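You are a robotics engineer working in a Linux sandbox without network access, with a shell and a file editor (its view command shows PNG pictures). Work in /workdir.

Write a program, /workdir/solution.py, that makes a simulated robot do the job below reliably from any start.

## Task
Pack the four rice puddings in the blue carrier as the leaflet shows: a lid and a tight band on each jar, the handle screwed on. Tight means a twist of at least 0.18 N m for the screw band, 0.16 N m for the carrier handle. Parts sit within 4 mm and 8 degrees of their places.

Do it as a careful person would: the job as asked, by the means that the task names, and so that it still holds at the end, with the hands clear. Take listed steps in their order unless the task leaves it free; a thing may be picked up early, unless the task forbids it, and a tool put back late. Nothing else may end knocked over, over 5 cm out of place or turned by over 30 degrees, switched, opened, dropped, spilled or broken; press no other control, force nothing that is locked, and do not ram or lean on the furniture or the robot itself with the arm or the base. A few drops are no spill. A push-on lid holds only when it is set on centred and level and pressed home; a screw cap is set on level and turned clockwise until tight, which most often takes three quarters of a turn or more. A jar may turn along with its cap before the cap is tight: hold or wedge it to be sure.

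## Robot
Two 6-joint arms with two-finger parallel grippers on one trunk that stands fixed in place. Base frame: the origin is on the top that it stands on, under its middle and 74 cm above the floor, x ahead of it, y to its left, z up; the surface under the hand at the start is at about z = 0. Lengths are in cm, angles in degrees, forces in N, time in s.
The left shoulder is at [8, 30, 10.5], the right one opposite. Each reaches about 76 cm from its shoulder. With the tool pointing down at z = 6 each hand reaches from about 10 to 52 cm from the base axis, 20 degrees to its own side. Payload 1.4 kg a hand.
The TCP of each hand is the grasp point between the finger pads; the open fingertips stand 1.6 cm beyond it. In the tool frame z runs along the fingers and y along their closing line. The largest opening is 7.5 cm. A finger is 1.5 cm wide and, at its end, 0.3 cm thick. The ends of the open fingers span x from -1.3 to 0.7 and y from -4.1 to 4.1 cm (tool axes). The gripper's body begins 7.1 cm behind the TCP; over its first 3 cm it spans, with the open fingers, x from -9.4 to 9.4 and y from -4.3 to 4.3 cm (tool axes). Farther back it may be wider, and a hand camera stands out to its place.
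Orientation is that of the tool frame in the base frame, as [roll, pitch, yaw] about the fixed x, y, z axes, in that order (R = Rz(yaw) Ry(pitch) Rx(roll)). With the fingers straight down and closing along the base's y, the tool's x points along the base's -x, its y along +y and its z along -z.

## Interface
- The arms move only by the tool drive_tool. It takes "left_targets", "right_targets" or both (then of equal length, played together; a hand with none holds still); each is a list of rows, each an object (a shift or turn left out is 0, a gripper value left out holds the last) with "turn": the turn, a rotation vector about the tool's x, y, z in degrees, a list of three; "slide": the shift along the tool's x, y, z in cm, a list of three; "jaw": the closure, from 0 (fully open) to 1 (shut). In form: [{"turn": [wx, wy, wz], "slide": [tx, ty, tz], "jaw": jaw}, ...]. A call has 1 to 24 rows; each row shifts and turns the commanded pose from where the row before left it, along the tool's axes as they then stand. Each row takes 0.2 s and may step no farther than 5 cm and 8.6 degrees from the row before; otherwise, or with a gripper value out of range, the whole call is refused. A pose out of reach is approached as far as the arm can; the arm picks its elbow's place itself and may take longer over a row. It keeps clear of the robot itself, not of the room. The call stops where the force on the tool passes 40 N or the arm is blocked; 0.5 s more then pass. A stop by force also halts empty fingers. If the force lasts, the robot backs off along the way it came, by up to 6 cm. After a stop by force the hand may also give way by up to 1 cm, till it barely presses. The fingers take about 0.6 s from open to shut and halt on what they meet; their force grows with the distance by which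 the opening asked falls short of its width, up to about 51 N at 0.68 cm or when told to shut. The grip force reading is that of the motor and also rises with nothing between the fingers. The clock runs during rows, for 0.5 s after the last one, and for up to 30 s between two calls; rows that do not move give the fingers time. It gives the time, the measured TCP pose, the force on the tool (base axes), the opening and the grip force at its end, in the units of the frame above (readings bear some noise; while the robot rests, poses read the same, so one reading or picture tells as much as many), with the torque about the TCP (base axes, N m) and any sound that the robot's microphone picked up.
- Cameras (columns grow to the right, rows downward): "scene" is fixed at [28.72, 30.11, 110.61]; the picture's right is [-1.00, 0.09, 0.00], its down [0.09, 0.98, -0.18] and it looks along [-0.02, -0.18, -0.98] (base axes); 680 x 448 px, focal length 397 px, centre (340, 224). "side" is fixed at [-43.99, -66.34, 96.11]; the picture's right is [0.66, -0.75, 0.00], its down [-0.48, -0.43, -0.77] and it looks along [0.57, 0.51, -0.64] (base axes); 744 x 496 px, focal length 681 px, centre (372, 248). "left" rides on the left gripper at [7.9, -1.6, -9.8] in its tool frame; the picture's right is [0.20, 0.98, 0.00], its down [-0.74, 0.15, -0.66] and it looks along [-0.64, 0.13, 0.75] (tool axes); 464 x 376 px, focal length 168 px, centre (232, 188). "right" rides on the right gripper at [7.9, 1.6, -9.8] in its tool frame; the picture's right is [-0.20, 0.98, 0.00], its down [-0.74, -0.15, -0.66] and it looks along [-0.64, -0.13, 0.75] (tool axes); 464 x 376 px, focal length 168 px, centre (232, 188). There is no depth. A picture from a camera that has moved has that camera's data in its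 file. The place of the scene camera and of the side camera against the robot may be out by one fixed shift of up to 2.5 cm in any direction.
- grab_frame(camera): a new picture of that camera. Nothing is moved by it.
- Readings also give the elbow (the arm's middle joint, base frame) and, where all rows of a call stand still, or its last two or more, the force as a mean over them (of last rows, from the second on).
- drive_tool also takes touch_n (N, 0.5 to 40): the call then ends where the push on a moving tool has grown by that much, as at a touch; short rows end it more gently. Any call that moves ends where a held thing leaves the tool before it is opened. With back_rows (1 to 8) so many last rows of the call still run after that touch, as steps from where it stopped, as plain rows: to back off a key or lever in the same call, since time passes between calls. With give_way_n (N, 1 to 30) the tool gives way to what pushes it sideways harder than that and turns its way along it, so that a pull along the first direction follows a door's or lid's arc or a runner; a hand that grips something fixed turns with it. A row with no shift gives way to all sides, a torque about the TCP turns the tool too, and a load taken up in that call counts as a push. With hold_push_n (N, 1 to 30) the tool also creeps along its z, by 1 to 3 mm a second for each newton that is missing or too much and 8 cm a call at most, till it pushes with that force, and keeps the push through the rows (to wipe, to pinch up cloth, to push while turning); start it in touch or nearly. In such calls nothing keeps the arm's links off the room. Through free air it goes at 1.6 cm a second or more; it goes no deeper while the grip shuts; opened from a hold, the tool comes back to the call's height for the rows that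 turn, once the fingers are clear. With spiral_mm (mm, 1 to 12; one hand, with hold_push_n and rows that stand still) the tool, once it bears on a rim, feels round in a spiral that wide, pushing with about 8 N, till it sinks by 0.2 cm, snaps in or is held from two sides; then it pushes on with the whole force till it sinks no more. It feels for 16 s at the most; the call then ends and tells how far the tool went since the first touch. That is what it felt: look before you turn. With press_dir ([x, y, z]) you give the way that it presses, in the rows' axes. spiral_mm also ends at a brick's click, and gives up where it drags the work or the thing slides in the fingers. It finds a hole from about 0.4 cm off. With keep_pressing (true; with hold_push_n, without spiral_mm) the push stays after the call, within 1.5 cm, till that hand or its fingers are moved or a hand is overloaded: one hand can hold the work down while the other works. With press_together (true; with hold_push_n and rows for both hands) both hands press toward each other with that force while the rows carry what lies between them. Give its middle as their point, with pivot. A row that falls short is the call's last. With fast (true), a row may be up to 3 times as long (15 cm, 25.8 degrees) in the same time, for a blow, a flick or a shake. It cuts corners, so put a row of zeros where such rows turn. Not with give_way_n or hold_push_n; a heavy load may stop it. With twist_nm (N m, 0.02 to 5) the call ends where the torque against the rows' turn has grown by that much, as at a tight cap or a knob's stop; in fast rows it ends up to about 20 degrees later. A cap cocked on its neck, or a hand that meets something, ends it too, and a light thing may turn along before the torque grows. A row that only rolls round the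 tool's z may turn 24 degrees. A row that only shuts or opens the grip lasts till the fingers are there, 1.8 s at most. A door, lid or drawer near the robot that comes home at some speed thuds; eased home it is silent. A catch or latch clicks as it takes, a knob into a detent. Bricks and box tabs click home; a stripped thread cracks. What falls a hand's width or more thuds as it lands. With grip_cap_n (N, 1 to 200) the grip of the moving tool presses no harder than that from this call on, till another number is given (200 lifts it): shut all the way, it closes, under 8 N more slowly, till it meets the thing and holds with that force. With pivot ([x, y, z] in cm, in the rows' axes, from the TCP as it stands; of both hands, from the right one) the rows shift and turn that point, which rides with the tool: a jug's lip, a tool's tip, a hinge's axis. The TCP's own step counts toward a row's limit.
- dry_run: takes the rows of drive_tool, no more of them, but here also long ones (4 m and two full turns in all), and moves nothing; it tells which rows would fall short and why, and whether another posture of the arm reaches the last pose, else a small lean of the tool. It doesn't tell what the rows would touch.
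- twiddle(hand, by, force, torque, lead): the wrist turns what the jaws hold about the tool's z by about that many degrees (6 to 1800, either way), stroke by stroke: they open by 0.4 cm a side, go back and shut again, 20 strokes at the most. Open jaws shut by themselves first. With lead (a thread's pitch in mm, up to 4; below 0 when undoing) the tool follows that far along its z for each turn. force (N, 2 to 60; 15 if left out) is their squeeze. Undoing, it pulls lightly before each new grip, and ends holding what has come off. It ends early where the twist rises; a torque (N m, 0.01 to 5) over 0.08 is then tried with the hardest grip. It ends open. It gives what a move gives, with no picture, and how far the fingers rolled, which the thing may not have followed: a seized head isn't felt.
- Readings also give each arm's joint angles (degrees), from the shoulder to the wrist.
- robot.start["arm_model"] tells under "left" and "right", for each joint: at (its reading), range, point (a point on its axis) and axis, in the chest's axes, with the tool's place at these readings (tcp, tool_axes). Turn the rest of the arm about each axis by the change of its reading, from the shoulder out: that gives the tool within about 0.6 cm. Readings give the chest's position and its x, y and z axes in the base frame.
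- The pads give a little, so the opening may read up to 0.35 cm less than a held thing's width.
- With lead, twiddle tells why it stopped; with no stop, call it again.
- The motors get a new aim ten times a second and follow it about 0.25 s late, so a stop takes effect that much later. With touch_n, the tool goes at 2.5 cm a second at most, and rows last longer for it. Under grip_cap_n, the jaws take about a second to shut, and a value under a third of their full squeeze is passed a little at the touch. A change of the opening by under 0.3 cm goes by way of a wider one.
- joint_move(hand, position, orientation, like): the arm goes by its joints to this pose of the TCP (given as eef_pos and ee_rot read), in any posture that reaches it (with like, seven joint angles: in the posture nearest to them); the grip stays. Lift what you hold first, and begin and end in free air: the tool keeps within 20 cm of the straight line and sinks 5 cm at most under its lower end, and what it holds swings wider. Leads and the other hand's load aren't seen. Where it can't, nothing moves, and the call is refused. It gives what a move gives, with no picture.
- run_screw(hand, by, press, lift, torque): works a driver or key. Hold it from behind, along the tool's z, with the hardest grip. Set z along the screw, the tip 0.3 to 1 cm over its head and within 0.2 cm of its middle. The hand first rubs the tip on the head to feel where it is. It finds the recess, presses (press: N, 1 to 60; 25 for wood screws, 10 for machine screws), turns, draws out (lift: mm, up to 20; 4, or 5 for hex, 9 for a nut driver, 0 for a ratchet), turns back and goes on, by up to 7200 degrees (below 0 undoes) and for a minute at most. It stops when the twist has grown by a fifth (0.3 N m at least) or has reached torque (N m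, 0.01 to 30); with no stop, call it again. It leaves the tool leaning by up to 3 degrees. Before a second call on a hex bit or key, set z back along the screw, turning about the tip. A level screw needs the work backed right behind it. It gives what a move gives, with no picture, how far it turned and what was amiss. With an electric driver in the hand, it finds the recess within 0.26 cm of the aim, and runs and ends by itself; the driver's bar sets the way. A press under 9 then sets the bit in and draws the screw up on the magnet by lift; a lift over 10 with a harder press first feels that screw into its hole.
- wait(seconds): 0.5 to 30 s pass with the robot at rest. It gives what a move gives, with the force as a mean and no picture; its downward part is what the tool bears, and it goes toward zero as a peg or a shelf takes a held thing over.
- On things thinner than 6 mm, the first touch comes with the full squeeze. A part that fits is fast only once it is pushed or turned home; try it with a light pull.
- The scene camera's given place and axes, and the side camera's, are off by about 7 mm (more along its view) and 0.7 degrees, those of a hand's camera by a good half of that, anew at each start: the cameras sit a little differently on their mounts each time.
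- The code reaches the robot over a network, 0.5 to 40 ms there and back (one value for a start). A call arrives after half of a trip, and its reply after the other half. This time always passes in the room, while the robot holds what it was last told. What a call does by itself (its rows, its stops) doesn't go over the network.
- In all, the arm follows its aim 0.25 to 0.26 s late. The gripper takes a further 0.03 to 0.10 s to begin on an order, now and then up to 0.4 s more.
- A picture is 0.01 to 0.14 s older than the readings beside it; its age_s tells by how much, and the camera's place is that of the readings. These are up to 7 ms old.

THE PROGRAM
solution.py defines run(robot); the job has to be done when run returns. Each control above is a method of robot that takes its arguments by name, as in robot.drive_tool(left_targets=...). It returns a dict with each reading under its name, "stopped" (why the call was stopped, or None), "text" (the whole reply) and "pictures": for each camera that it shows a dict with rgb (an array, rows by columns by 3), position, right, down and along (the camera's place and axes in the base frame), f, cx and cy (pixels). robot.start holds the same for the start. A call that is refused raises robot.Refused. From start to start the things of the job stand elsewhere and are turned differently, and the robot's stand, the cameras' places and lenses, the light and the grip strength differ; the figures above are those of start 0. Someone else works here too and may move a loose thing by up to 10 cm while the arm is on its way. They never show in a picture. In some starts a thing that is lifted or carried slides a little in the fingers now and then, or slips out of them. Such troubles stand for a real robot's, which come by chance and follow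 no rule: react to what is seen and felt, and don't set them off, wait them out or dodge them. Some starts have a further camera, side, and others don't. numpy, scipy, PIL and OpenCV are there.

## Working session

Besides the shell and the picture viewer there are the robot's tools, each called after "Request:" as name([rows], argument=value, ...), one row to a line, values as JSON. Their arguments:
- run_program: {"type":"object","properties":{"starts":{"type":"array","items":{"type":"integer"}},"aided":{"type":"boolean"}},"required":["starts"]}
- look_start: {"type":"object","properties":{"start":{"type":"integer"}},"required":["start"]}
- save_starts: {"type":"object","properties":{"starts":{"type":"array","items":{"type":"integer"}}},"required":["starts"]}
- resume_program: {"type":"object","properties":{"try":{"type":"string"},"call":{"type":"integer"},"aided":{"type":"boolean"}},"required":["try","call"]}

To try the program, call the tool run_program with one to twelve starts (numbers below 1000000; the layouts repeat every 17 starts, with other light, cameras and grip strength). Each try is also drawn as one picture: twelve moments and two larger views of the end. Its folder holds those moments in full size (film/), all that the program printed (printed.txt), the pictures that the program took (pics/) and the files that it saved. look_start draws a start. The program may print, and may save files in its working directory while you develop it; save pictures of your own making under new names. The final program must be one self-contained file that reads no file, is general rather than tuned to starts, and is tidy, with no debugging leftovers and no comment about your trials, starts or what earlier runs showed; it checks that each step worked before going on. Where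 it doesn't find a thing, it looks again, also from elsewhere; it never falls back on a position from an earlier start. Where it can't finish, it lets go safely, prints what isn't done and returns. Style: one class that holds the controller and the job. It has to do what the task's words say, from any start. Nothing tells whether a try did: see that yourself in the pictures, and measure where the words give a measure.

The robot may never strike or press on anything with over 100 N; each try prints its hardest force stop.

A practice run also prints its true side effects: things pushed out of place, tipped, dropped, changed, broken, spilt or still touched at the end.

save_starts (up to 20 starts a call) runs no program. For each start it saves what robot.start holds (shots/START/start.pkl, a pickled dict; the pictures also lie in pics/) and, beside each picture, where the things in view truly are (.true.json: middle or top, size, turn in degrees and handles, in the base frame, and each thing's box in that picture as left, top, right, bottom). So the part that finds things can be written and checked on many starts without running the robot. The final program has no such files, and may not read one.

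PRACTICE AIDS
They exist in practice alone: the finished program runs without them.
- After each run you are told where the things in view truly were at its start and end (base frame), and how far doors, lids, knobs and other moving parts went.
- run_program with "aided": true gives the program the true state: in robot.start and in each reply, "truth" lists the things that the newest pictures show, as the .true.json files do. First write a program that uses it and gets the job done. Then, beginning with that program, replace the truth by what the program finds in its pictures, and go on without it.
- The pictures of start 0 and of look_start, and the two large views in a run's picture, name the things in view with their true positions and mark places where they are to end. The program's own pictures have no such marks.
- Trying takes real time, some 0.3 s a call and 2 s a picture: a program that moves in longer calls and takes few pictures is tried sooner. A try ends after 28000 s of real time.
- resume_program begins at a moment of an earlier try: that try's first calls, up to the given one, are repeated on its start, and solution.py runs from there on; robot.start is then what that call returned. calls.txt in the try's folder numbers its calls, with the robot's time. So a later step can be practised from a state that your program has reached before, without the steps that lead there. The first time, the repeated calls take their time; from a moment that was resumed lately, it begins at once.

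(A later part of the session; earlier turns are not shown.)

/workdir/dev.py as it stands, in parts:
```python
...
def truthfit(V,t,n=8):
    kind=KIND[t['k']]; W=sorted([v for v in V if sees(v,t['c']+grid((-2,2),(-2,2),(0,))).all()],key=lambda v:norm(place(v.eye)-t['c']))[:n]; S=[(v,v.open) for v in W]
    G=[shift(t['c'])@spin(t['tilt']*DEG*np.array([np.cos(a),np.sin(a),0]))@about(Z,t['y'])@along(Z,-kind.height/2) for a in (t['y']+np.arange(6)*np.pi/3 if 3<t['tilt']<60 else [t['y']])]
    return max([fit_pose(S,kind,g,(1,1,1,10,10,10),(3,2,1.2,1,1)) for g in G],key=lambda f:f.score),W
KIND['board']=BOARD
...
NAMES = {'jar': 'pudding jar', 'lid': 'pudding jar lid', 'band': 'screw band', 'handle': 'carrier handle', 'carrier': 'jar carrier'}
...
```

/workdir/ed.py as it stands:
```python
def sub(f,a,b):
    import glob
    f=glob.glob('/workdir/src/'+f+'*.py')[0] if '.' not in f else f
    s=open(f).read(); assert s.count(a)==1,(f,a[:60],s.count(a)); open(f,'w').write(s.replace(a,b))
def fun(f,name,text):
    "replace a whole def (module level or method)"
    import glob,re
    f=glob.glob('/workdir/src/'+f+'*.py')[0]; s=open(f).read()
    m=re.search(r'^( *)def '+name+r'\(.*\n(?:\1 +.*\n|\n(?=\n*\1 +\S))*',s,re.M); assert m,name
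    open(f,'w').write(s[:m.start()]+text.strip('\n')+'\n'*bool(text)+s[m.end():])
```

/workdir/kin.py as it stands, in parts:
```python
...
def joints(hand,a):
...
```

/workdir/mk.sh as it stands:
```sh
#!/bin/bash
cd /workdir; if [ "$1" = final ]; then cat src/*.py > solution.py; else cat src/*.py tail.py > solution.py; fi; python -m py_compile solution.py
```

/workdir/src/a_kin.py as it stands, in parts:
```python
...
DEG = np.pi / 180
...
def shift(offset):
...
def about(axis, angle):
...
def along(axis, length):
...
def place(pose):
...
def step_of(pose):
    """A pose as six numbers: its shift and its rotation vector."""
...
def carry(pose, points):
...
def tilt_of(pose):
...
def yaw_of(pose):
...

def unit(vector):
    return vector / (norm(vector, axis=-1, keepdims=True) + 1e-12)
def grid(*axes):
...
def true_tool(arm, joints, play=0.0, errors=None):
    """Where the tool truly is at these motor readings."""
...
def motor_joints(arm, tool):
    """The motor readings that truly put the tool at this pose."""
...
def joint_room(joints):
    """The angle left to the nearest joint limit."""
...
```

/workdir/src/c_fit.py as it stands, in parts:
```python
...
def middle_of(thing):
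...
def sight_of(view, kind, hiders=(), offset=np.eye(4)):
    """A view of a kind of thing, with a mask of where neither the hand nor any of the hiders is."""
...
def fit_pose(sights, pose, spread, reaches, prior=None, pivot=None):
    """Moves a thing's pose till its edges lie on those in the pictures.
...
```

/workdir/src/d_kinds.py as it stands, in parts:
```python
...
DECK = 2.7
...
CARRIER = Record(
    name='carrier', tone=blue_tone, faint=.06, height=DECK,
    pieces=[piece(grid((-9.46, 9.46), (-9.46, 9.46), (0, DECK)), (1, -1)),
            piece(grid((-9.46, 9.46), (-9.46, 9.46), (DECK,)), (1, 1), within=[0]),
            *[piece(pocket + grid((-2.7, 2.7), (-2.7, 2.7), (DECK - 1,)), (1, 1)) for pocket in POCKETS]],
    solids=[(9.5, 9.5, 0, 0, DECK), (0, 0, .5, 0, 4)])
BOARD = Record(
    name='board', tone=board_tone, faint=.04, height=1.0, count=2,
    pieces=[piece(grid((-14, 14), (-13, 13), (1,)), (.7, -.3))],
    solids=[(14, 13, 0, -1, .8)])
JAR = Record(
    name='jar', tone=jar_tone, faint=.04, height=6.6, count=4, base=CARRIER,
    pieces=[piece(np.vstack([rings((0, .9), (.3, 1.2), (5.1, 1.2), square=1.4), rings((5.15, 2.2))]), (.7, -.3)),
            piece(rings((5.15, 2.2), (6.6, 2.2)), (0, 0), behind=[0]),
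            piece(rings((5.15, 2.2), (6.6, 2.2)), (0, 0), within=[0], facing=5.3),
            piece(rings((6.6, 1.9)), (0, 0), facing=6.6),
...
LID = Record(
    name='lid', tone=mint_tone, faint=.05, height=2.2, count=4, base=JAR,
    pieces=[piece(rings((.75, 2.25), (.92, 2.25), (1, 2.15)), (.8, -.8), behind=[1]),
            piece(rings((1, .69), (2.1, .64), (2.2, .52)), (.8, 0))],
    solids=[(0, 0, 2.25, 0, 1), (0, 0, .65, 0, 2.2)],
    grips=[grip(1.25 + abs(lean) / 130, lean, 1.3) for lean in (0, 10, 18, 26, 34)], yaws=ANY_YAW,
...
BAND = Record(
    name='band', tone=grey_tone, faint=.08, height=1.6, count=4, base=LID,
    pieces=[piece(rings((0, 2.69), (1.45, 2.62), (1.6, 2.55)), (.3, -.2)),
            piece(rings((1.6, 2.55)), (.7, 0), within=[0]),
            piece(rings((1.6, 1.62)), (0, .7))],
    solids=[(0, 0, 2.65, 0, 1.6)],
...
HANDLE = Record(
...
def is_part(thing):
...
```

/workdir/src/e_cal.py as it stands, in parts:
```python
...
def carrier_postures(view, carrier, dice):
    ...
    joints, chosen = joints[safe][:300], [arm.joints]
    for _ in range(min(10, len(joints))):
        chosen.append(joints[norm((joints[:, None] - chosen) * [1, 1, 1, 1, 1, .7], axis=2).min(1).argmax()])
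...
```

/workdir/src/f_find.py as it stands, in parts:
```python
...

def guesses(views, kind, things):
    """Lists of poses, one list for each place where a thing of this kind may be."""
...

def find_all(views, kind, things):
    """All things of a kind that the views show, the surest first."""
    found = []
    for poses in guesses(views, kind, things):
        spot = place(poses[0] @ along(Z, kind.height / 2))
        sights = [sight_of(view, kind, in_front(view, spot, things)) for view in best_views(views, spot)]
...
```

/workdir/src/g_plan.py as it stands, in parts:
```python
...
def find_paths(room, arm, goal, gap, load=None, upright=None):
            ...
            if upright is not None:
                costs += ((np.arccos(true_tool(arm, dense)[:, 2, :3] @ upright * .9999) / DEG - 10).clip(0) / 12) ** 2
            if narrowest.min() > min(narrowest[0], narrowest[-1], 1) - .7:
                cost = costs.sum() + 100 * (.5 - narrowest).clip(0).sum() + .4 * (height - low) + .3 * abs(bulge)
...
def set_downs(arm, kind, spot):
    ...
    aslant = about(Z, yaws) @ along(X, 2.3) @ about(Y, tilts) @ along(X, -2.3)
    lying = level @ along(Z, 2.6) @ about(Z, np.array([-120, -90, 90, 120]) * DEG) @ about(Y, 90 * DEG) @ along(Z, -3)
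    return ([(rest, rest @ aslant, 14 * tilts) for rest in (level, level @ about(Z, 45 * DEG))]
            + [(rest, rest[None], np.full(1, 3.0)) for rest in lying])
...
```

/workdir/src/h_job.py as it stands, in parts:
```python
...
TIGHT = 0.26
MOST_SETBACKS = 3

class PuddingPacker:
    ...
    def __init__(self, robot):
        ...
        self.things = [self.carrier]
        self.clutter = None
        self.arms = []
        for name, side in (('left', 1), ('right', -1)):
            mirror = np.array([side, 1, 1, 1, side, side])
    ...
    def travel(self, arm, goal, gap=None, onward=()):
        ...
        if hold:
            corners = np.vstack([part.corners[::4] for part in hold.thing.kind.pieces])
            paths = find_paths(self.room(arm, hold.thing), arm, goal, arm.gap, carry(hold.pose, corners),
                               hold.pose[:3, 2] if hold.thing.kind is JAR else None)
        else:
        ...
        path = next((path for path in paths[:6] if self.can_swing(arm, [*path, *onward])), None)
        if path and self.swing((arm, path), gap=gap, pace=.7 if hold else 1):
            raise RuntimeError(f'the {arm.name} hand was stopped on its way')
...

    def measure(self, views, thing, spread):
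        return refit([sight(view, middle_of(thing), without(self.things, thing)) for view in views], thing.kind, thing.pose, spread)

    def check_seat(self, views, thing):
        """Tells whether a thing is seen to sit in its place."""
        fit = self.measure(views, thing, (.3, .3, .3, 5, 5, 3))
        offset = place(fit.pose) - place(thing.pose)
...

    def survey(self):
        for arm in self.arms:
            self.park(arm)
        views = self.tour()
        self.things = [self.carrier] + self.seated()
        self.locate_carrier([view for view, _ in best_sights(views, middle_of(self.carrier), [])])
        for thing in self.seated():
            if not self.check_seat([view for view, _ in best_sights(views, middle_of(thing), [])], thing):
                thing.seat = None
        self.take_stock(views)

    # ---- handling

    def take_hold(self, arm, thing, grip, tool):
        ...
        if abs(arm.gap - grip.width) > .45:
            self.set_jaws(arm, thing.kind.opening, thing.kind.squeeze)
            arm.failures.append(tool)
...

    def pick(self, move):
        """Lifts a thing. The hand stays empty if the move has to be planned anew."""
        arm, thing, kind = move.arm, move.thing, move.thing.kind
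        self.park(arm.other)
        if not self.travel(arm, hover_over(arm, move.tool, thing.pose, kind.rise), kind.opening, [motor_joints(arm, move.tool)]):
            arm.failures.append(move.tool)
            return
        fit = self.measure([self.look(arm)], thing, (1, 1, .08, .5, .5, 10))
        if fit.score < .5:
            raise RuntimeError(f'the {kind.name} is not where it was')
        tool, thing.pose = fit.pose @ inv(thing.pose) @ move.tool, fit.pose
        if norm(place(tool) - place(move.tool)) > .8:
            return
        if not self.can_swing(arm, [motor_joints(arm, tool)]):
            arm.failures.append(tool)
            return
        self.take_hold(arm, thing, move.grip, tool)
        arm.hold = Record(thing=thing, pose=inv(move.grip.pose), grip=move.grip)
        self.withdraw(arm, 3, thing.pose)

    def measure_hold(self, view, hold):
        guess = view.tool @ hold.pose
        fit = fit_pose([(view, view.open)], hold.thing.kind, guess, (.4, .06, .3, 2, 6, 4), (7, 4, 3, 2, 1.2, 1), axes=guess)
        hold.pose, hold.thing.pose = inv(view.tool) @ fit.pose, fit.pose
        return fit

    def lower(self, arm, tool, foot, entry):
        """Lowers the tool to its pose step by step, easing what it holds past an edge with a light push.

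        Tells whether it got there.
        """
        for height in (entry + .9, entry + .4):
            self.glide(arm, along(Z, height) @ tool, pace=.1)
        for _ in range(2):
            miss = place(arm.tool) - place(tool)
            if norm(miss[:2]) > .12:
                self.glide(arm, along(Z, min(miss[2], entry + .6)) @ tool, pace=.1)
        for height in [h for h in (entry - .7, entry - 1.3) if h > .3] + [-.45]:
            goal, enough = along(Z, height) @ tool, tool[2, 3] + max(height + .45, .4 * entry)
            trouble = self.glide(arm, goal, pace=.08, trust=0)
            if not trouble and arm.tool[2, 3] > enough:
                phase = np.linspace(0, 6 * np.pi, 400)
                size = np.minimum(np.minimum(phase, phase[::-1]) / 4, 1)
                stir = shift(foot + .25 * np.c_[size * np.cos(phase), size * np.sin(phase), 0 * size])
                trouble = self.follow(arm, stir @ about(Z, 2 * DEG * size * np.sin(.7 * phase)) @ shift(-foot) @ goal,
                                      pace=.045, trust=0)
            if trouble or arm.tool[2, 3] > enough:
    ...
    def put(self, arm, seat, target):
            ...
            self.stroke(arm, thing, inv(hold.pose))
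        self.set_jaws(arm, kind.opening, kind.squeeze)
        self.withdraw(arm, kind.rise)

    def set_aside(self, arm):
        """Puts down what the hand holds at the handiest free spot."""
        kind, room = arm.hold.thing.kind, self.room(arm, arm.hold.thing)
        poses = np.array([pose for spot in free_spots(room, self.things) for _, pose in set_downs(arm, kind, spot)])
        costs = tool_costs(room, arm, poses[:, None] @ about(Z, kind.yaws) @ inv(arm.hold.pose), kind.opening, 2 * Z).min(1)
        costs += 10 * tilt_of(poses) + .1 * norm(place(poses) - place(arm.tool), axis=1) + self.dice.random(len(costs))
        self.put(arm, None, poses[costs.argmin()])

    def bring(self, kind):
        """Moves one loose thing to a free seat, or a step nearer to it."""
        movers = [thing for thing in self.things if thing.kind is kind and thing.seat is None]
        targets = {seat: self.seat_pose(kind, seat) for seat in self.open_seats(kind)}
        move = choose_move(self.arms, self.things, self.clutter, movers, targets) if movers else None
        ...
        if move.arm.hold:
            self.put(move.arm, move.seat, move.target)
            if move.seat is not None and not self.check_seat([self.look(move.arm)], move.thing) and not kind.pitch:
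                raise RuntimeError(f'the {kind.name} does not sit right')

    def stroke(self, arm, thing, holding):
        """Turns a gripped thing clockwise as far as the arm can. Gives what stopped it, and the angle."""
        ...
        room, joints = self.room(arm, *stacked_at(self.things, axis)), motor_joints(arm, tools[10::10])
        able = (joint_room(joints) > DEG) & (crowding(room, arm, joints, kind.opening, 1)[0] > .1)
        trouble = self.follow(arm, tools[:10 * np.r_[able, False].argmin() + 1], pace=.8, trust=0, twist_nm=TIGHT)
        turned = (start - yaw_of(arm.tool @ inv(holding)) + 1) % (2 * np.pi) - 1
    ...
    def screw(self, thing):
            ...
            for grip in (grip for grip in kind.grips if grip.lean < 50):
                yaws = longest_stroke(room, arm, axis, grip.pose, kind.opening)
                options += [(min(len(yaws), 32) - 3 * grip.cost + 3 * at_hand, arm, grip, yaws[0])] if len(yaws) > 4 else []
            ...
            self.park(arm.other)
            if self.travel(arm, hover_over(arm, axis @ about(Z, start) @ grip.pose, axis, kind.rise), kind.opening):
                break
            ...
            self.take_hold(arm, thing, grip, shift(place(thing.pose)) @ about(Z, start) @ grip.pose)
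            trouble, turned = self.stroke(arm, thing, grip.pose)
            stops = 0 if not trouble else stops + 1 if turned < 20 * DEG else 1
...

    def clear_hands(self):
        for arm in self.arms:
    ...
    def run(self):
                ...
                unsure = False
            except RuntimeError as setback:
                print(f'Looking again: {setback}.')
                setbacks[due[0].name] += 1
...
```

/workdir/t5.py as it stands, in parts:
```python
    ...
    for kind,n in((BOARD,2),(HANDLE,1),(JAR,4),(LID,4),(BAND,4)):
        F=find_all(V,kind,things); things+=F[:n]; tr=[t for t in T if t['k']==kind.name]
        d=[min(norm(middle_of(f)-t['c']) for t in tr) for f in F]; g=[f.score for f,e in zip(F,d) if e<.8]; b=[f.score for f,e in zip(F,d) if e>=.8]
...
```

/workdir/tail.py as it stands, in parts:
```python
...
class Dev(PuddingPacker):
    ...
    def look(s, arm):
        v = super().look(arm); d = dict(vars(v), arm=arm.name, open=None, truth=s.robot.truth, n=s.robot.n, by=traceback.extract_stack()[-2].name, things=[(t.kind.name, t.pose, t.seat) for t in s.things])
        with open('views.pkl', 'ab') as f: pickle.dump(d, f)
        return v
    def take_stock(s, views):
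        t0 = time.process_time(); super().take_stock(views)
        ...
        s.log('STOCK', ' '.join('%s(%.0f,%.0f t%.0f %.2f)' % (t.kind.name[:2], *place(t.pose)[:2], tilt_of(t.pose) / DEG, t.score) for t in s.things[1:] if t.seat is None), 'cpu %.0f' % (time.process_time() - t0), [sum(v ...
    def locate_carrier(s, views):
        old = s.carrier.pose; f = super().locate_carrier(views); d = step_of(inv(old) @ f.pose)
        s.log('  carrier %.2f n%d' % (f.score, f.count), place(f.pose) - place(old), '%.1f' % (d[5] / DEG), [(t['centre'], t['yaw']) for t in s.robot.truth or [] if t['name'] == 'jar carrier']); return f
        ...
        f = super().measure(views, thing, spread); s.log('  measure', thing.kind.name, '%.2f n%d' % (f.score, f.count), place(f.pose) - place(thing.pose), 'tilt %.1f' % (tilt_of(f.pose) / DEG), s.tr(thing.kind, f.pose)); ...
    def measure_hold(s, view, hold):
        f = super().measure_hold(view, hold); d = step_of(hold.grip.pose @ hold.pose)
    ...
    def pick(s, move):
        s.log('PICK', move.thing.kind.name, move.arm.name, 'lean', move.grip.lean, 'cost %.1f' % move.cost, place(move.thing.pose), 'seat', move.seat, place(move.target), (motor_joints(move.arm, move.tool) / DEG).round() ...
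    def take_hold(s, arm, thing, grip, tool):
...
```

```bash
cd /workdir && cat > t27.py <<'E'
from t6 import *
import copy
rng=np.random.default_rng(int(sys.argv[1]))
for run in sys.argv[2:]:
    A,th0,cl,C=setup('009_start'+run)
    for i in range(9):
        th=[Record(**vars(t)) for t in th0]; J=[t for t in th if t.kind is JAR]; S=rng.permutation(4)
        for j,s in zip(J[:3],S): j.seat=s; j.pose=C@shift(JAR.seats[s])
        room=room_around(A[0],without(th,J[3]),cl)
        while True:
            p=(place(C)+place(J[3].pose))/2*[1,1,0]+np.r_[rng.normal(size=2)*[9,14],0]; roll=rng.choice([0,0,45]); e=board_edge(p,th)[0]; fl=2.7 if abs(place(inv(C)@shift(p))).max()<8 else 1 if e<-1 else 0
            P=shift(p+Z*(fl+(2.6 if roll==0 else 3.17)))@about(Z,rng.uniform(0,7))@about(Y,90*DEG)@about(Z,roll*DEG)@along(Z,-3.3)
            if distances(room,carry(P,corners_of(JAR))).min()>-.05 and 10<p[0]<place(C)[0]+12: break
        J[3].pose=P; t0=time.time()
        for a in A: a.joints=a.parked; a.failures=[]
        print(run,p[:2].round(),fl,'axis %.0f'%(np.arctan2(P[1,2],P[0,2])/DEG),roll,end=' '); simulate(A,th,cl,C,[JAR]); print('%.0fs'%(time.time()-t0))
E
(python t27.py 1 0 3 > o1.txt 2>&1 & python t27.py 2 7 10 > o2.txt 2>&1; wait); cat o1.txt o2.txt
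```

```text
0 [25. 41.] 1 axis -140 0 |l-40:9h18 1s
0 [25. 41.] 1 axis 162 45 |NOHOVER l55:11R[ 25. -15.] t0h12 r28:1h14 3s
0 [27. 33.] 1 axis -165 0 |l-40:9h18 1s
0 [19. 28.] 0 axis 8 0 |l75:13R[ 25. -15.] t18h30 r28:1h16 4s
0 [18. 23.] 0 axis -23 45 |NONE 0s
0 [30. 33.] 1 axis -31 0 |l65:12R[22. 45.] t9h28 l20:3h11 4s
0 [22. 43.] 1 axis 33 0 |l65:10R[ 25. -15.] t9h29 r28:1h13 3s
0 [38. 33.] 1 axis 110 0 |l55:6h14 1s
0 [32. 19.] 2.7 axis 113 0 |NONE 1s
3 [44. 34.] 1 axis 60 45 |NONE 3s
3 [46. 35.] 1 axis 159 0 |l-40:6h10 1s
3 [43. 20.] 1 axis 52 0 |l90:14R[26. 36.] t90h11 l45:3h16 4s
3 [35. 30.] 1 axis -125 0 |l55:5h12 1s
3 [38. 27.] 1 axis -55 0 |l75:13R[25. 39.] t18h10 l20:2h17 4s
3 [33. 23.] 1 axis 31 45 |l65:15R[16.  3.] t18h30 r20:0h10 3s
3 [41. 22.] 1 axis -45 0 |l90:14R[26. 36.] t90h30 l45:4h13 4s
3 [46. 27.] 1 axis 161 0 |l-40:5h10 1s
3 [31. 25.] 1 axis 31 0 |l65:11R[31. 36.] t9h31 l20:1h12 3s
7 [24. 57.] 1 axis 60 0 |l75:15R[37. 45.] t18h31 l20:3h11 3s
7 [33. 42.] 1 axis 28 45 |l75:17R[25. -9.] t26h31 l20:2h13 3s
7 [21. 55.] 1 axis -155 0 |l-40:8R[25. -3.] t0h14 l20:1h11 3s
7 [13. 22.] 0 axis 81 0 |l-105:16R[24. 31.] t90h9 l-40:8h9 3s
7 [35. 46.] 1 axis -153 0 |l-40:7h15 1s
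7 [18. 37.] 0 axis -114 0 |l-40:11R[37. 45.] t0h10 l20:1h16 3s
7 [23. 57.] 1 axis -150 0 |l-40:7h15 1s
7 [39. 58.] 1 axis -177 0 |l-40:6h10 1s
7 [29. 57.] 1 axis -123 45 |l-40:9R[25. -3.] t0h15 l20:1h11 2s
10 [21. 15.] 0 axis 40 45 |l65:14R[16.  6.] t18h9 r28:1h10 7s
10 [15. 33.] 0 axis 16 0 |NONE 0s
10 [30. 23.] 1 axis 27 0 |l65:10R[34. 33.] t9h28 l20:1h15 5s
10 [40. 22.] 1 axis 119 45 |l-40:9R[16. 18.] t0h11 r36:1h16 2s
10 [43. 51.] 0 axis -134 45 |l-45:9h15 1s
10 [28. 30.] 1 axis -92 0 |l55:8R[16. -6.] t0h11 l20:1h16 2s
10 [29. 40.] 1 axis -103 0 |l55:4h16 1s
10 [47. 27.] 1 axis -27 45 |NONE 4s
10 [35. 38.] 1 axis 4 0 |l75:13R[28. 27.] t18h31 l20:1h12 4s
```

```bash
cd /workdir && cat > e1.py <<'E'
from ed import *
sub('g_',"""                costs += ((np.arccos(true_tool(arm, dense)[:, 2, :3] @ upright * .9999) / DEG - 10).clip(0) / 12) ** 2
""","""                tilts = np.arccos(true_tool(arm, dense)[:, 2, :3] @ upright * .9999) / DEG
                costs += ((tilts - max(10, tilts[0], tilts[-1])).clip(0) / 12) ** 2
""")
sub('g_',"""    lying = level @ along(Z, 2.6) @ about(Z, np.array([-120, -90, 90, 120]) * DEG) @ about(Y, 90 * DEG) @ along(Z, -3)
""","""    lying = [level @ tumbled(kind, yaw, 90, roll) for yaw in (-110, 110) for roll in (0, 45)]
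""")
sub('f_','''def guesses(views''','''def tumbled(kind, yaw, tilt, roll):
    """The pose of a thing that is so turned, with its middle over the origin and its lowest point level with it."""
    pose = about(Z, yaw * DEG) @ about(Y, tilt * DEG) @ about(Z, roll * DEG) @ along(Z, -kind.height / 2)
    return along(Z, -carry(pose, corners_of(kind))[:, 2].min()) @ pose


def fallen_guesses(views, kind, things):
    """Lists of poses, one list for each place to which a thing of this kind may have fallen."""
    parts = [thing for thing in things if is_part(thing)]
    views = [Record(**{**vars(view), 'open': sight_of(view, kind, parts).mask}) for view in views]
    middle = {'jar': 3, 'lid': 1, 'band': 1.5, 'handle': 1.6}[kind.name]
    floors = 0, 1, DECK
    if kind is BAND:
        votes = [ring_votes(views, floor + middle, (1.6, 2.65)) for floor in floors]
    else:
        votes = [blobs(tone_votes(views, floor + middle, cream_tone if kind is JAR else kind.tone), 2.8) for floor in floors]
    for spot in peaks(np.max(votes, 0), 4):
        floor = DECK if abs(place(inv(things[0].pose) @ shift(spot))).max() < 9.5 else 1.0 * (board_edge(spot, things)[0] < 0)
        yield [shift(spot + floor * Z) @ tumbled(kind, yaw, tilt, roll) for tilt in kind.tumbles
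               for yaw in np.linspace(0, 360, 1 + int(12 * np.sin(tilt * DEG)), endpoint=False)
               for roll in ((0, 45) if kind is JAR else (0,))]


def guesses(views''')
sub('f_',"def find_all(views, kind, things):","def find_all(views, kind, things, places):")
sub('f_',"    for poses in guesses(views, kind, things):\n","    for poses in places:\n")
sub('f_','''def find_all(''','''def fit_hold(view, kind, hold):
    """Fits a held thing, which may have slid down in the fingers or swung between them."""
    gripped, pads = view.tool @ hold.first, view.tool @ along(Z, .8) @ about(Y, (hold.grip.lean - 180) * DEG)
    sight, corners = sight_of(view, kind), carry(hold.first, corners_of(kind))
    fill_hull(sight.mask, project(view, carry(view.tool, corners[corners[:, 0] > .7])), 1, grow=1)
    fits = []
    for slide, swing in grid(np.arange(0, min(kind.height / 2, 2.5), .6), (0, -8, 8, -17, 17)):
        guess = along(Z, -slide) @ pads @ about(Y, swing * DEG) @ inv(pads) @ gripped
        fit = fit_pose([sight], guess, (.4, .1, .4, 1.5, 4, 4), (7, 4, 3, 2, 1.2, 1), pivot=pads)
        step = step_of(inv(pads) @ fit.pose @ inv(gripped) @ pads)
        fits.append((fit.score - .01 * norm(step[:3]) - .001 * abs(step[4]) / DEG, fit))
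    return max(fits, key=lambda fit: fit[0])[1]


def find_all(''')

# ---- job
sub('h_',"""            corners = np.vstack([part.corners[::4] for part in hold.thing.kind.pieces])
            paths = find_paths(self.room(arm, hold.thing), arm, goal, arm.gap, carry(hold.pose, corners),
                               hold.pose[:3, 2] if hold.thing.kind is JAR else None)""",
"""            load = carry(hold.pose, corners_of(hold.thing.kind)[::4])
            upright = hold.pose[:3, 2] if hold.thing.kind is JAR else None
            paths = find_paths(self.room(arm, hold.thing), arm, goal, arm.gap, load, upright)""")
sub('h_',"pace=.7 if hold else 1","pace=.55 if hold else 1")
fun('h_','locate_carrier','''
    def is_covered(self, thing):
        return any(other.seat == thing.seat and other.kind.base is thing.kind for other in self.seated())

    def locate_carrier(self, views):
        """Measures where the carrier stands now, along with what is in it."""
        old, parts = self.carrier.pose, [thing for thing in self.things if is_part(thing)]
        sights = [sight_of(view, CARRIER, parts) for view in views]
        sights += [sight_of(view, shown_kind(thing), in_front(view, middle_of(thing), parts), inv(old) @ thing.pose)
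                   for view in views for thing in self.seated() if not (thing.kind is LID and self.is_covered(thing))]
        fit = fit_pose(sights, old, (.2, .2, .06, .15, .15, 1.2), (4, 3, 2, 1.2, 1))
        if fit.count < 50:
            return fit
        if fit.score < .48 and len(views) > 1:
            guess = spot_carrier(views, place(old) - 25, place(old) + 25)
            guess = max(guess @ about(Z, JAR.yaws), key=lambda pose: pose[:3, 0] @ old[:3, 0])
            sights = [sight_of(sight.view, sight.kind, (), sight.offset) for sight in sights]
            fit = fit_pose(sights, guess, (3, 3, .06, .15, .15, 10), (9, 7, 5, 3, 2, 1.2, 1))
        elif fit.score < .48:
            raise RuntimeError('the carrier is not where it was')
        self.carrier.pose = shift(place(fit.pose) * [1, 1, 0]) @ about(Z, yaw_of(fit.pose))
        for thing in self.seated():
            thing.pose = self.carrier.pose @ inv(old) @ thing.pose
        return fit
''')
fun('h_','measure','''
    def measure(self, views, thing, spread):
        others = without(self.things, thing)
        sights = [sight_of(view, shown_kind(thing), in_front(view, middle_of(thing), others)) for view in views]
        return refit(sights, thing.pose, spread)
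''')
fun('h_','take_stock','''
    def enlist(self, found):
        """Adds the surest of the things found, so far as they are missing and not in each other's place."""
        for thing in sorted(found, key=lambda thing: -thing.score):
            kind, thing.seat = thing.kind, None
            rivals = [other for other in self.things[1:] if is_part(other) == is_part(thing) and (other.seat is None or other.kind is kind)]
            apart = all(norm(middle_of(other) - middle_of(thing)) > (20 if kind is BOARD else 3.5) for other in rivals)
            if self.missing(kind) and apart and thing.score > .56:
                self.things.append(thing)
                for seat in self.open_seats(kind) if kind is JAR or kind is LID else ():
                    step = step_of(inv(self.seat_pose(kind, seat)) @ thing.pose)
                    if norm(step[:3]) < .4 and tilt_of(thing.pose) < 5 * DEG:
                        thing.pose, thing.seat, thing.done = self.seat_pose(kind, seat), seat, True

    def missing(self, kind):
        return kind.count - sum(thing.kind is kind for thing in self.things)

    def take_stock(self, views):
        """Finds all that lies loose; what has been handled may also have fallen over."""
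        self.things = [self.carrier] + self.seated()
        for kind in (BOARD, HANDLE, JAR, LID, BAND):
            if self.missing(kind):
                found = find_all(views, kind, self.things, guesses(views, kind, self.things))
                if kind.name in self.handled:
                    found += find_all(views, kind, self.things, fallen_guesses(views, kind, self.things))
                    found += find_all(views, kind, self.things, [[self.seat_pose(kind, seat) @ about(X, 3 * DEG)] for seat in self.open_seats(kind)])
                self.enlist(found)
        self.clutter = clutter_distances(views, self.things)
''')
fun('h_','survey','''
    def survey(self):
        """Looks round, checks what is on top in each seat and takes stock."""
        views = self.tour()
        self.things = [self.carrier] + self.seated()
        self.locate_carrier(best_views(views, middle_of(self.carrier)))
        for kind in reversed(PARTS):
            for thing in self.seated(kind):
                if not self.is_covered(thing) and not self.check_seat(best_views(views, middle_of(thing)), thing):
                    self.things = without(self.things, thing)
        self.take_stock(views)
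''')
sub('h_',"        self.clutter = None\n","        self.clutter = None\n        self.handled = set()\n")
sub('h_',"self.set_jaws(arm, thing.kind.opening, thing.kind.squeeze)","self.set_jaws(arm, grip.opening, thing.kind.squeeze)")
fun('h_','pick','''
    def pick(self, move):
        """Lifts a thing. The hand stays empty if the move has to be planned anew."""
        arm, thing, grip, kind = move.arm, move.thing, move.grip, move.thing.kind
        planned = thing.pose @ about(Z, move.yaw) @ grip.pose
        self.park(arm.other)
        if not self.travel(arm, hover_over(arm, planned, thing.pose, kind.rise), grip.opening, [motor_joints(arm, planned)]):
            arm.failures.append(planned)
            return
        level = tilt_of(thing.pose) < 2 * DEG
        fit = self.measure([self.look(arm)], thing, (1, 1, .08, .5, .5, 10) if level else (1, 1, .15, 2, 2, 10))
        if fit.score < .5:
            raise RuntimeError(f'the {kind.name} is not where it was')
        tool, thing.pose = fit.pose @ inv(thing.pose) @ planned, fit.pose
        if not alike(tool, planned):
            return
        if not self.can_swing(arm, [motor_joints(arm, tool)]):
            arm.failures.append(tool)
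            return
        self.handled.add(kind.name)
        self.take_hold(arm, thing, grip, tool)
        held = shift(place(inv(arm.tool) @ tool) * [1, 0, 1]) @ inv(grip.pose)
        arm.hold = Record(thing=thing, grip=grip, first=held, pose=held, origin=thing.pose)
        self.withdraw(arm, 3, thing.pose)
''')
sub('a_','''def unit(''','''def alike(pose, other):
    step = step_of(inv(pose) @ other)
    return norm(step[:3]) < .9 and norm(step[3:]) < 8 * DEG


def unit(''')
fun('h_','measure_hold','''
    def measure_hold(self, view, hold):
        fit = fit_hold(view, hold.thing.kind, hold)
        hold.pose, hold.thing.pose = inv(view.tool) @ fit.pose, fit.pose
        return fit

    def approach(self, arm, goal, height):
        """Brings what the hand holds over its goal and measures both. Gives the tool pose that sets it there."""
        hold, kind = arm.hold, arm.hold.thing.kind
        turns = along(Z, kind.travel * (goal.seat is not None)) @ about(Z, kind.yaws)
        for _ in range(4):
            room = self.room(arm, hold.thing, *stacked_at(self.things, goal.pose))
            costs = tool_costs(room, arm, goal.pose @ turns @ inv(hold.pose), hold.grip.opening, 2 * Z)
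            planned = goal.pose @ turns[costs.argmin()] @ inv(hold.pose)
            if np.isinf(costs.min()) or not self.travel(arm, raised(arm, planned, height * Z)):
                break
            view = self.look(arm)
            self.measure_hold(view, hold)
            if goal.seat is not None:
                self.locate_carrier([view])
                goal.pose = self.seat_pose(kind, goal.seat)
            tool = goal.pose @ turns[costs.argmin()] @ inv(hold.pose)
            if alike(tool, planned):
                return tool
        raise RuntimeError(f'there is no way to set the {kind.name} down as it is held')
''')
fun('h_','put','''
    def put(self, arm, goal):
        """Carries a thing to a seat or to a spot, sets it down, starts its thread and lets go of it."""
        hold, thing, kind = arm.hold, arm.hold.thing, arm.hold.thing.kind
        entry, nudge = .7 if goal.seat is None else kind.entry, np.zeros(3)
        height = entry + min(1.2 + kind.height / 4, 2.8)
        for attempt in range(5):
            tool = shift(nudge) @ self.approach(arm, goal, height)
            before = hold.pose
            down = self.lower(arm, tool, place(goal.pose), entry)
            if kind is not JAR or not down:
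                self.measure_hold(self.look(arm), hold)
            if down and alike(before, hold.pose):
                break
            if not alike(before, hold.pose):
                nudge = 0 * nudge
            elif nudge.any():
                nudge = about(Z, 120 * DEG)[:3, :3] @ nudge
            else:
                nudge = .27 * unit((place(tool) - place(arm.tool)) * [1, 1, 0])
            self.glide(arm, along(Z, 2) @ arm.tool, pace=.2, trust=.6)
        else:
            raise RuntimeError(f'the {kind.name} does not go into its place')
        thing.pose = goal.rest if goal.seat is None else shift(-nudge) @ tool @ before
        thing.seat, thing.turned, thing.done, arm.hold = goal.seat, 0.0, not kind.pitch, None
        if goal.seat is not None and kind.pitch:
            self.stroke(arm, thing, inv(before), hold.grip.opening)
        self.set_jaws(arm, hold.grip.opening, kind.squeeze)
        self.withdraw(arm, kind.rise)
'''.replace('for attempt in','for _ in'))
fun('h_','set_aside','''
    def set_aside(self, arm):
        """Puts down what the hand holds at the handiest free spot, or back where it lay."""
        hold, kind, room = arm.hold, arm.hold.thing.kind, self.room(arm, arm.hold.thing)
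        goals = [Record(seat=None, pose=hold.origin, rest=hold.origin, cost=8)]
        goals += [Record(seat=None, pose=pose, rest=rest, cost=cost) for spot in free_spots(room, self.things, arm)
                  for rest, poses, costs in set_downs(arm, kind, spot) for pose, cost in zip(poses, costs)]
        poses = np.array([goal.pose for goal in goals])
        costs = tool_costs(room, arm, poses[:, None] @ about(Z, kind.yaws) @ inv(hold.pose), hold.grip.opening, 2 * Z).min(1)
        costs += [goal.cost + .1 * norm(place(goal.pose) - place(arm.tool)) + self.dice.random() for goal in goals]
        self.put(arm, goals[costs.argmin()])
''')
sub('h_',"""            self.put(move.arm, move.seat, move.target)
            if move.seat is not None and not self.check_seat([self.look(move.arm)], move.thing) and not kind.pitch:""",
"""            self.put(move.arm, move.goal)
            if move.goal.seat is not None and not self.check_seat([self.look(move.arm)], move.thing):""")
sub('h_',"def stroke(self, arm, thing, holding):","def stroke(self, arm, thing, holding, opening):")
sub('h_',"""        able = (joint_room(joints) > DEG) & (crowding(room, arm, joints, kind.opening, 1)[0] > .1)
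""","""        able = (joint_room(joints) > DEG) & (joints[:, 2] > min(STRETCHED, arm.joints[2]) - 4 * DEG)
        able &= crowding(room, arm, joints, opening, 1)[0] > .1
""")
sub('h_',"yaws = longest_stroke(room, arm, axis, grip.pose, kind.opening)","yaws = longest_stroke(room, arm, axis, grip.pose, grip.opening)")
sub('h_',"axis, kind.rise), kind.opening):","axis, kind.rise), grip.opening):")
sub('h_',"self.stroke(arm, thing, grip.pose)","self.stroke(arm, thing, grip.pose, grip.opening)")
sub('h_',"self.set_jaws(arm, kind.opening, kind.squeeze)","self.set_jaws(arm, grip.opening, kind.squeeze)")
fun('h_','clear_hands','''
    def let_go(self, arm):
        """Lowers what the hand holds till it touches, and opens."""
        hold = arm.hold
        lowest = carry(arm.tool @ hold.pose, corners_of(hold.thing.kind))[:, 2].min()
        arm.hold = None
        self.glide(arm, along(Z, -lowest) @ arm.tool, pace=.1, touch_n=7)
        self.set_jaws(arm, hold.grip.opening)

    def clear_hands(self):
        for arm in self.arms:
            if arm.hold:
                try:
                    self.set_aside(arm)
                except RuntimeError as setback:
                    print(f'Letting go: {setback}.')
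            if arm.hold:
                self.let_go(arm)
            if abs(arm.joints - arm.parked).max() > 5 * DEG:
                self.withdraw(arm, 4)
                self.park(arm)
''')
sub('h_',"except RuntimeError as setback:\n                print(f'Looking","except (RuntimeError, self.robot.Refused) as setback:\n                print(f'Looking")
sub('h_',"MOST_SETBACKS = 3","MOST_SETBACKS = 6")
# ---- dev tail
sub('tail.py',"'seat', move.seat, place(move.target), (motor_joints(move.arm, move.tool) / DEG).round())","'t%.0f' % (tilt_of(move.thing.pose) / DEG), 'seat', move.goal.seat, place(move.goal.pose), 't%.0f' % (tilt_of(move.goal.pose) / DEG), (motor_joints(move.arm, move.thing.pose @ about(Z, move.yaw) @ move.grip.pose) / DEG).round())")
sub('tail.py',"    def locate_carrier(s, views):\n","""        T = {(t['name'], tuple(np.round(t['centre']))): t for v in views for t in v.truth or []}
        if s.G is not None:
            for t in T.values():
                k = [k for k in PARTS if NAMES[k.name] == t['name']]; p = carry(s.G, np.array([t['centre']]))[0]
                if k and not any(o.kind is k[0] and norm(middle_of(o) - p) < .8 and abs(tilt_of(o.pose) / DEG - t['tilt']) < 10 for o in s.things): s.log('   UNFOUND', k[0].name, p, 'tilt', t['tilt'], 'yaw', t['yaw'])
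    def locate_carrier(s, views):
""")
sub('tail.py',"v = super().look(arm); d","v = super().look(arm); v.truth = s.robot.truth; d")
sub('dev.py',"S=[(v,v.open) for v in W]","S=[sight_of(v,kind) for v in W]")
sub('dev.py',"fit_pose(S,kind,g,","fit_pose(S,g,")
sub('t5.py',"find_all(V,kind,things)","find_all(V,kind,things,guesses(V,kind,things))")
E
python e1.py; ./mk.sh; (python t5.py runs/009_start{0,1,2,3,4,5} > o1.txt 2>&1 & python t5.py runs/009_start{6,7,8,9,10,11} > o2.txt 2>&1; wait); cat o1.txt o2.txt
```

```text
0 | board  0.69/0.18 e0.5 t0 | handle  0.65/0.37 e0.5 t1 | jar  0.70/0.49 e0.3 t0 | lid  0.79/0.34 e0.4 t0 | band  0.76/0.35 e0.4 t0 13s
1 | board  0.77/0.16 e0.5 t0 | handle  0.88/0.29 e0.1 t0 | jar  0.68/0.45 e0.1 t2 | lid  0.82/0.29 e0.4 t5 | band  0.76/0.43 e0.3 t1 15s
2 | board  0.81/0.21 e0.6 t0 | handle  0.83/0.35 e0.4 t0 | jar  0.64/0.48 e0.3 t1 | lid  0.77/0.29 e0.5 t0 | band  0.75/0.37 e0.6 t1 16s
3 | board  0.68/0.29 e0.6 t0 | handle BAD 2 [0.15] 0.71/0.56 e0.2 t1 | jar  0.72/0.42 e0.1 t0 | lid  0.75/0.32 e0.4 t1 | band  0.76/0.30 e0.4 t0 15s
4 | board  0.80/0.18 e0.6 t0 | handle  0.83/0.33 e0.1 t0 | jar  0.66/0.43 e0.1 t0 | lid  0.83/0.24 e0.4 t2 | band  0.73/0.31 e0.2 t0 14s
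5 | board  0.78/0.28 e0.6 t0 | handle  0.89/0.34 e0.1 t0 | jar  0.64/0.49 e0.2 t1 | lid  0.75/0.26 e0.4 t0 | band  0.77/0.41 e0.2 t0 14s
6 | board  0.76/0.20 e0.5 t0 | handle  0.82/0.30 e0.1 t0 | jar  0.65/0.46 e0.3 t0 | lid  0.79/0.32 e0.3 t2 | band  0.78/0.41 e0.2 t1 15s
7 | board  0.77/0.21 e0.6 t0 | handle  0.85/0.43 e0.1 t0 | jar  0.74/0.55 e0.3 t0 | lid  0.79/0.35 e0.2 t3 | band  0.76/0.31 e0.1 t1 14s
8 | board  0.79/0.19 e0.6 t0 | handle  0.70/0.40 e0.2 t0 | jar  0.65/0.50 e0.2 t0 | lid  0.85/0.24 e0.2 t1 | band  0.76/0.30 e0.1 t1 17s
9 | board  0.65/0.27 e0.6 t0 | handle  0.82/0.42 e0.1 t0 | jar  0.71/0.47 e0.1 t0 | lid  0.76/0.28 e0.1 t0 | band  0.77/0.37 e0.2 t0 16s
10 | board  0.75/0.25 e0.6 t0 | handle  0.79/0.50 e0.2 t0 | jar  0.66/0.53 e0.4 t0 | lid  0.74/0.34 e0.2 t1 | band  0.79/0.37 e0.2 t0 15s
11 | board  0.73/0.18 e0.5 t0 | handle  0.72/0.44 e0.3 t0 | jar  0.66/0.45 e0.3 t1 | lid  0.73/0.29 e0.3 t0 | band  0.77/0.41 e0.1 t0 15s
```

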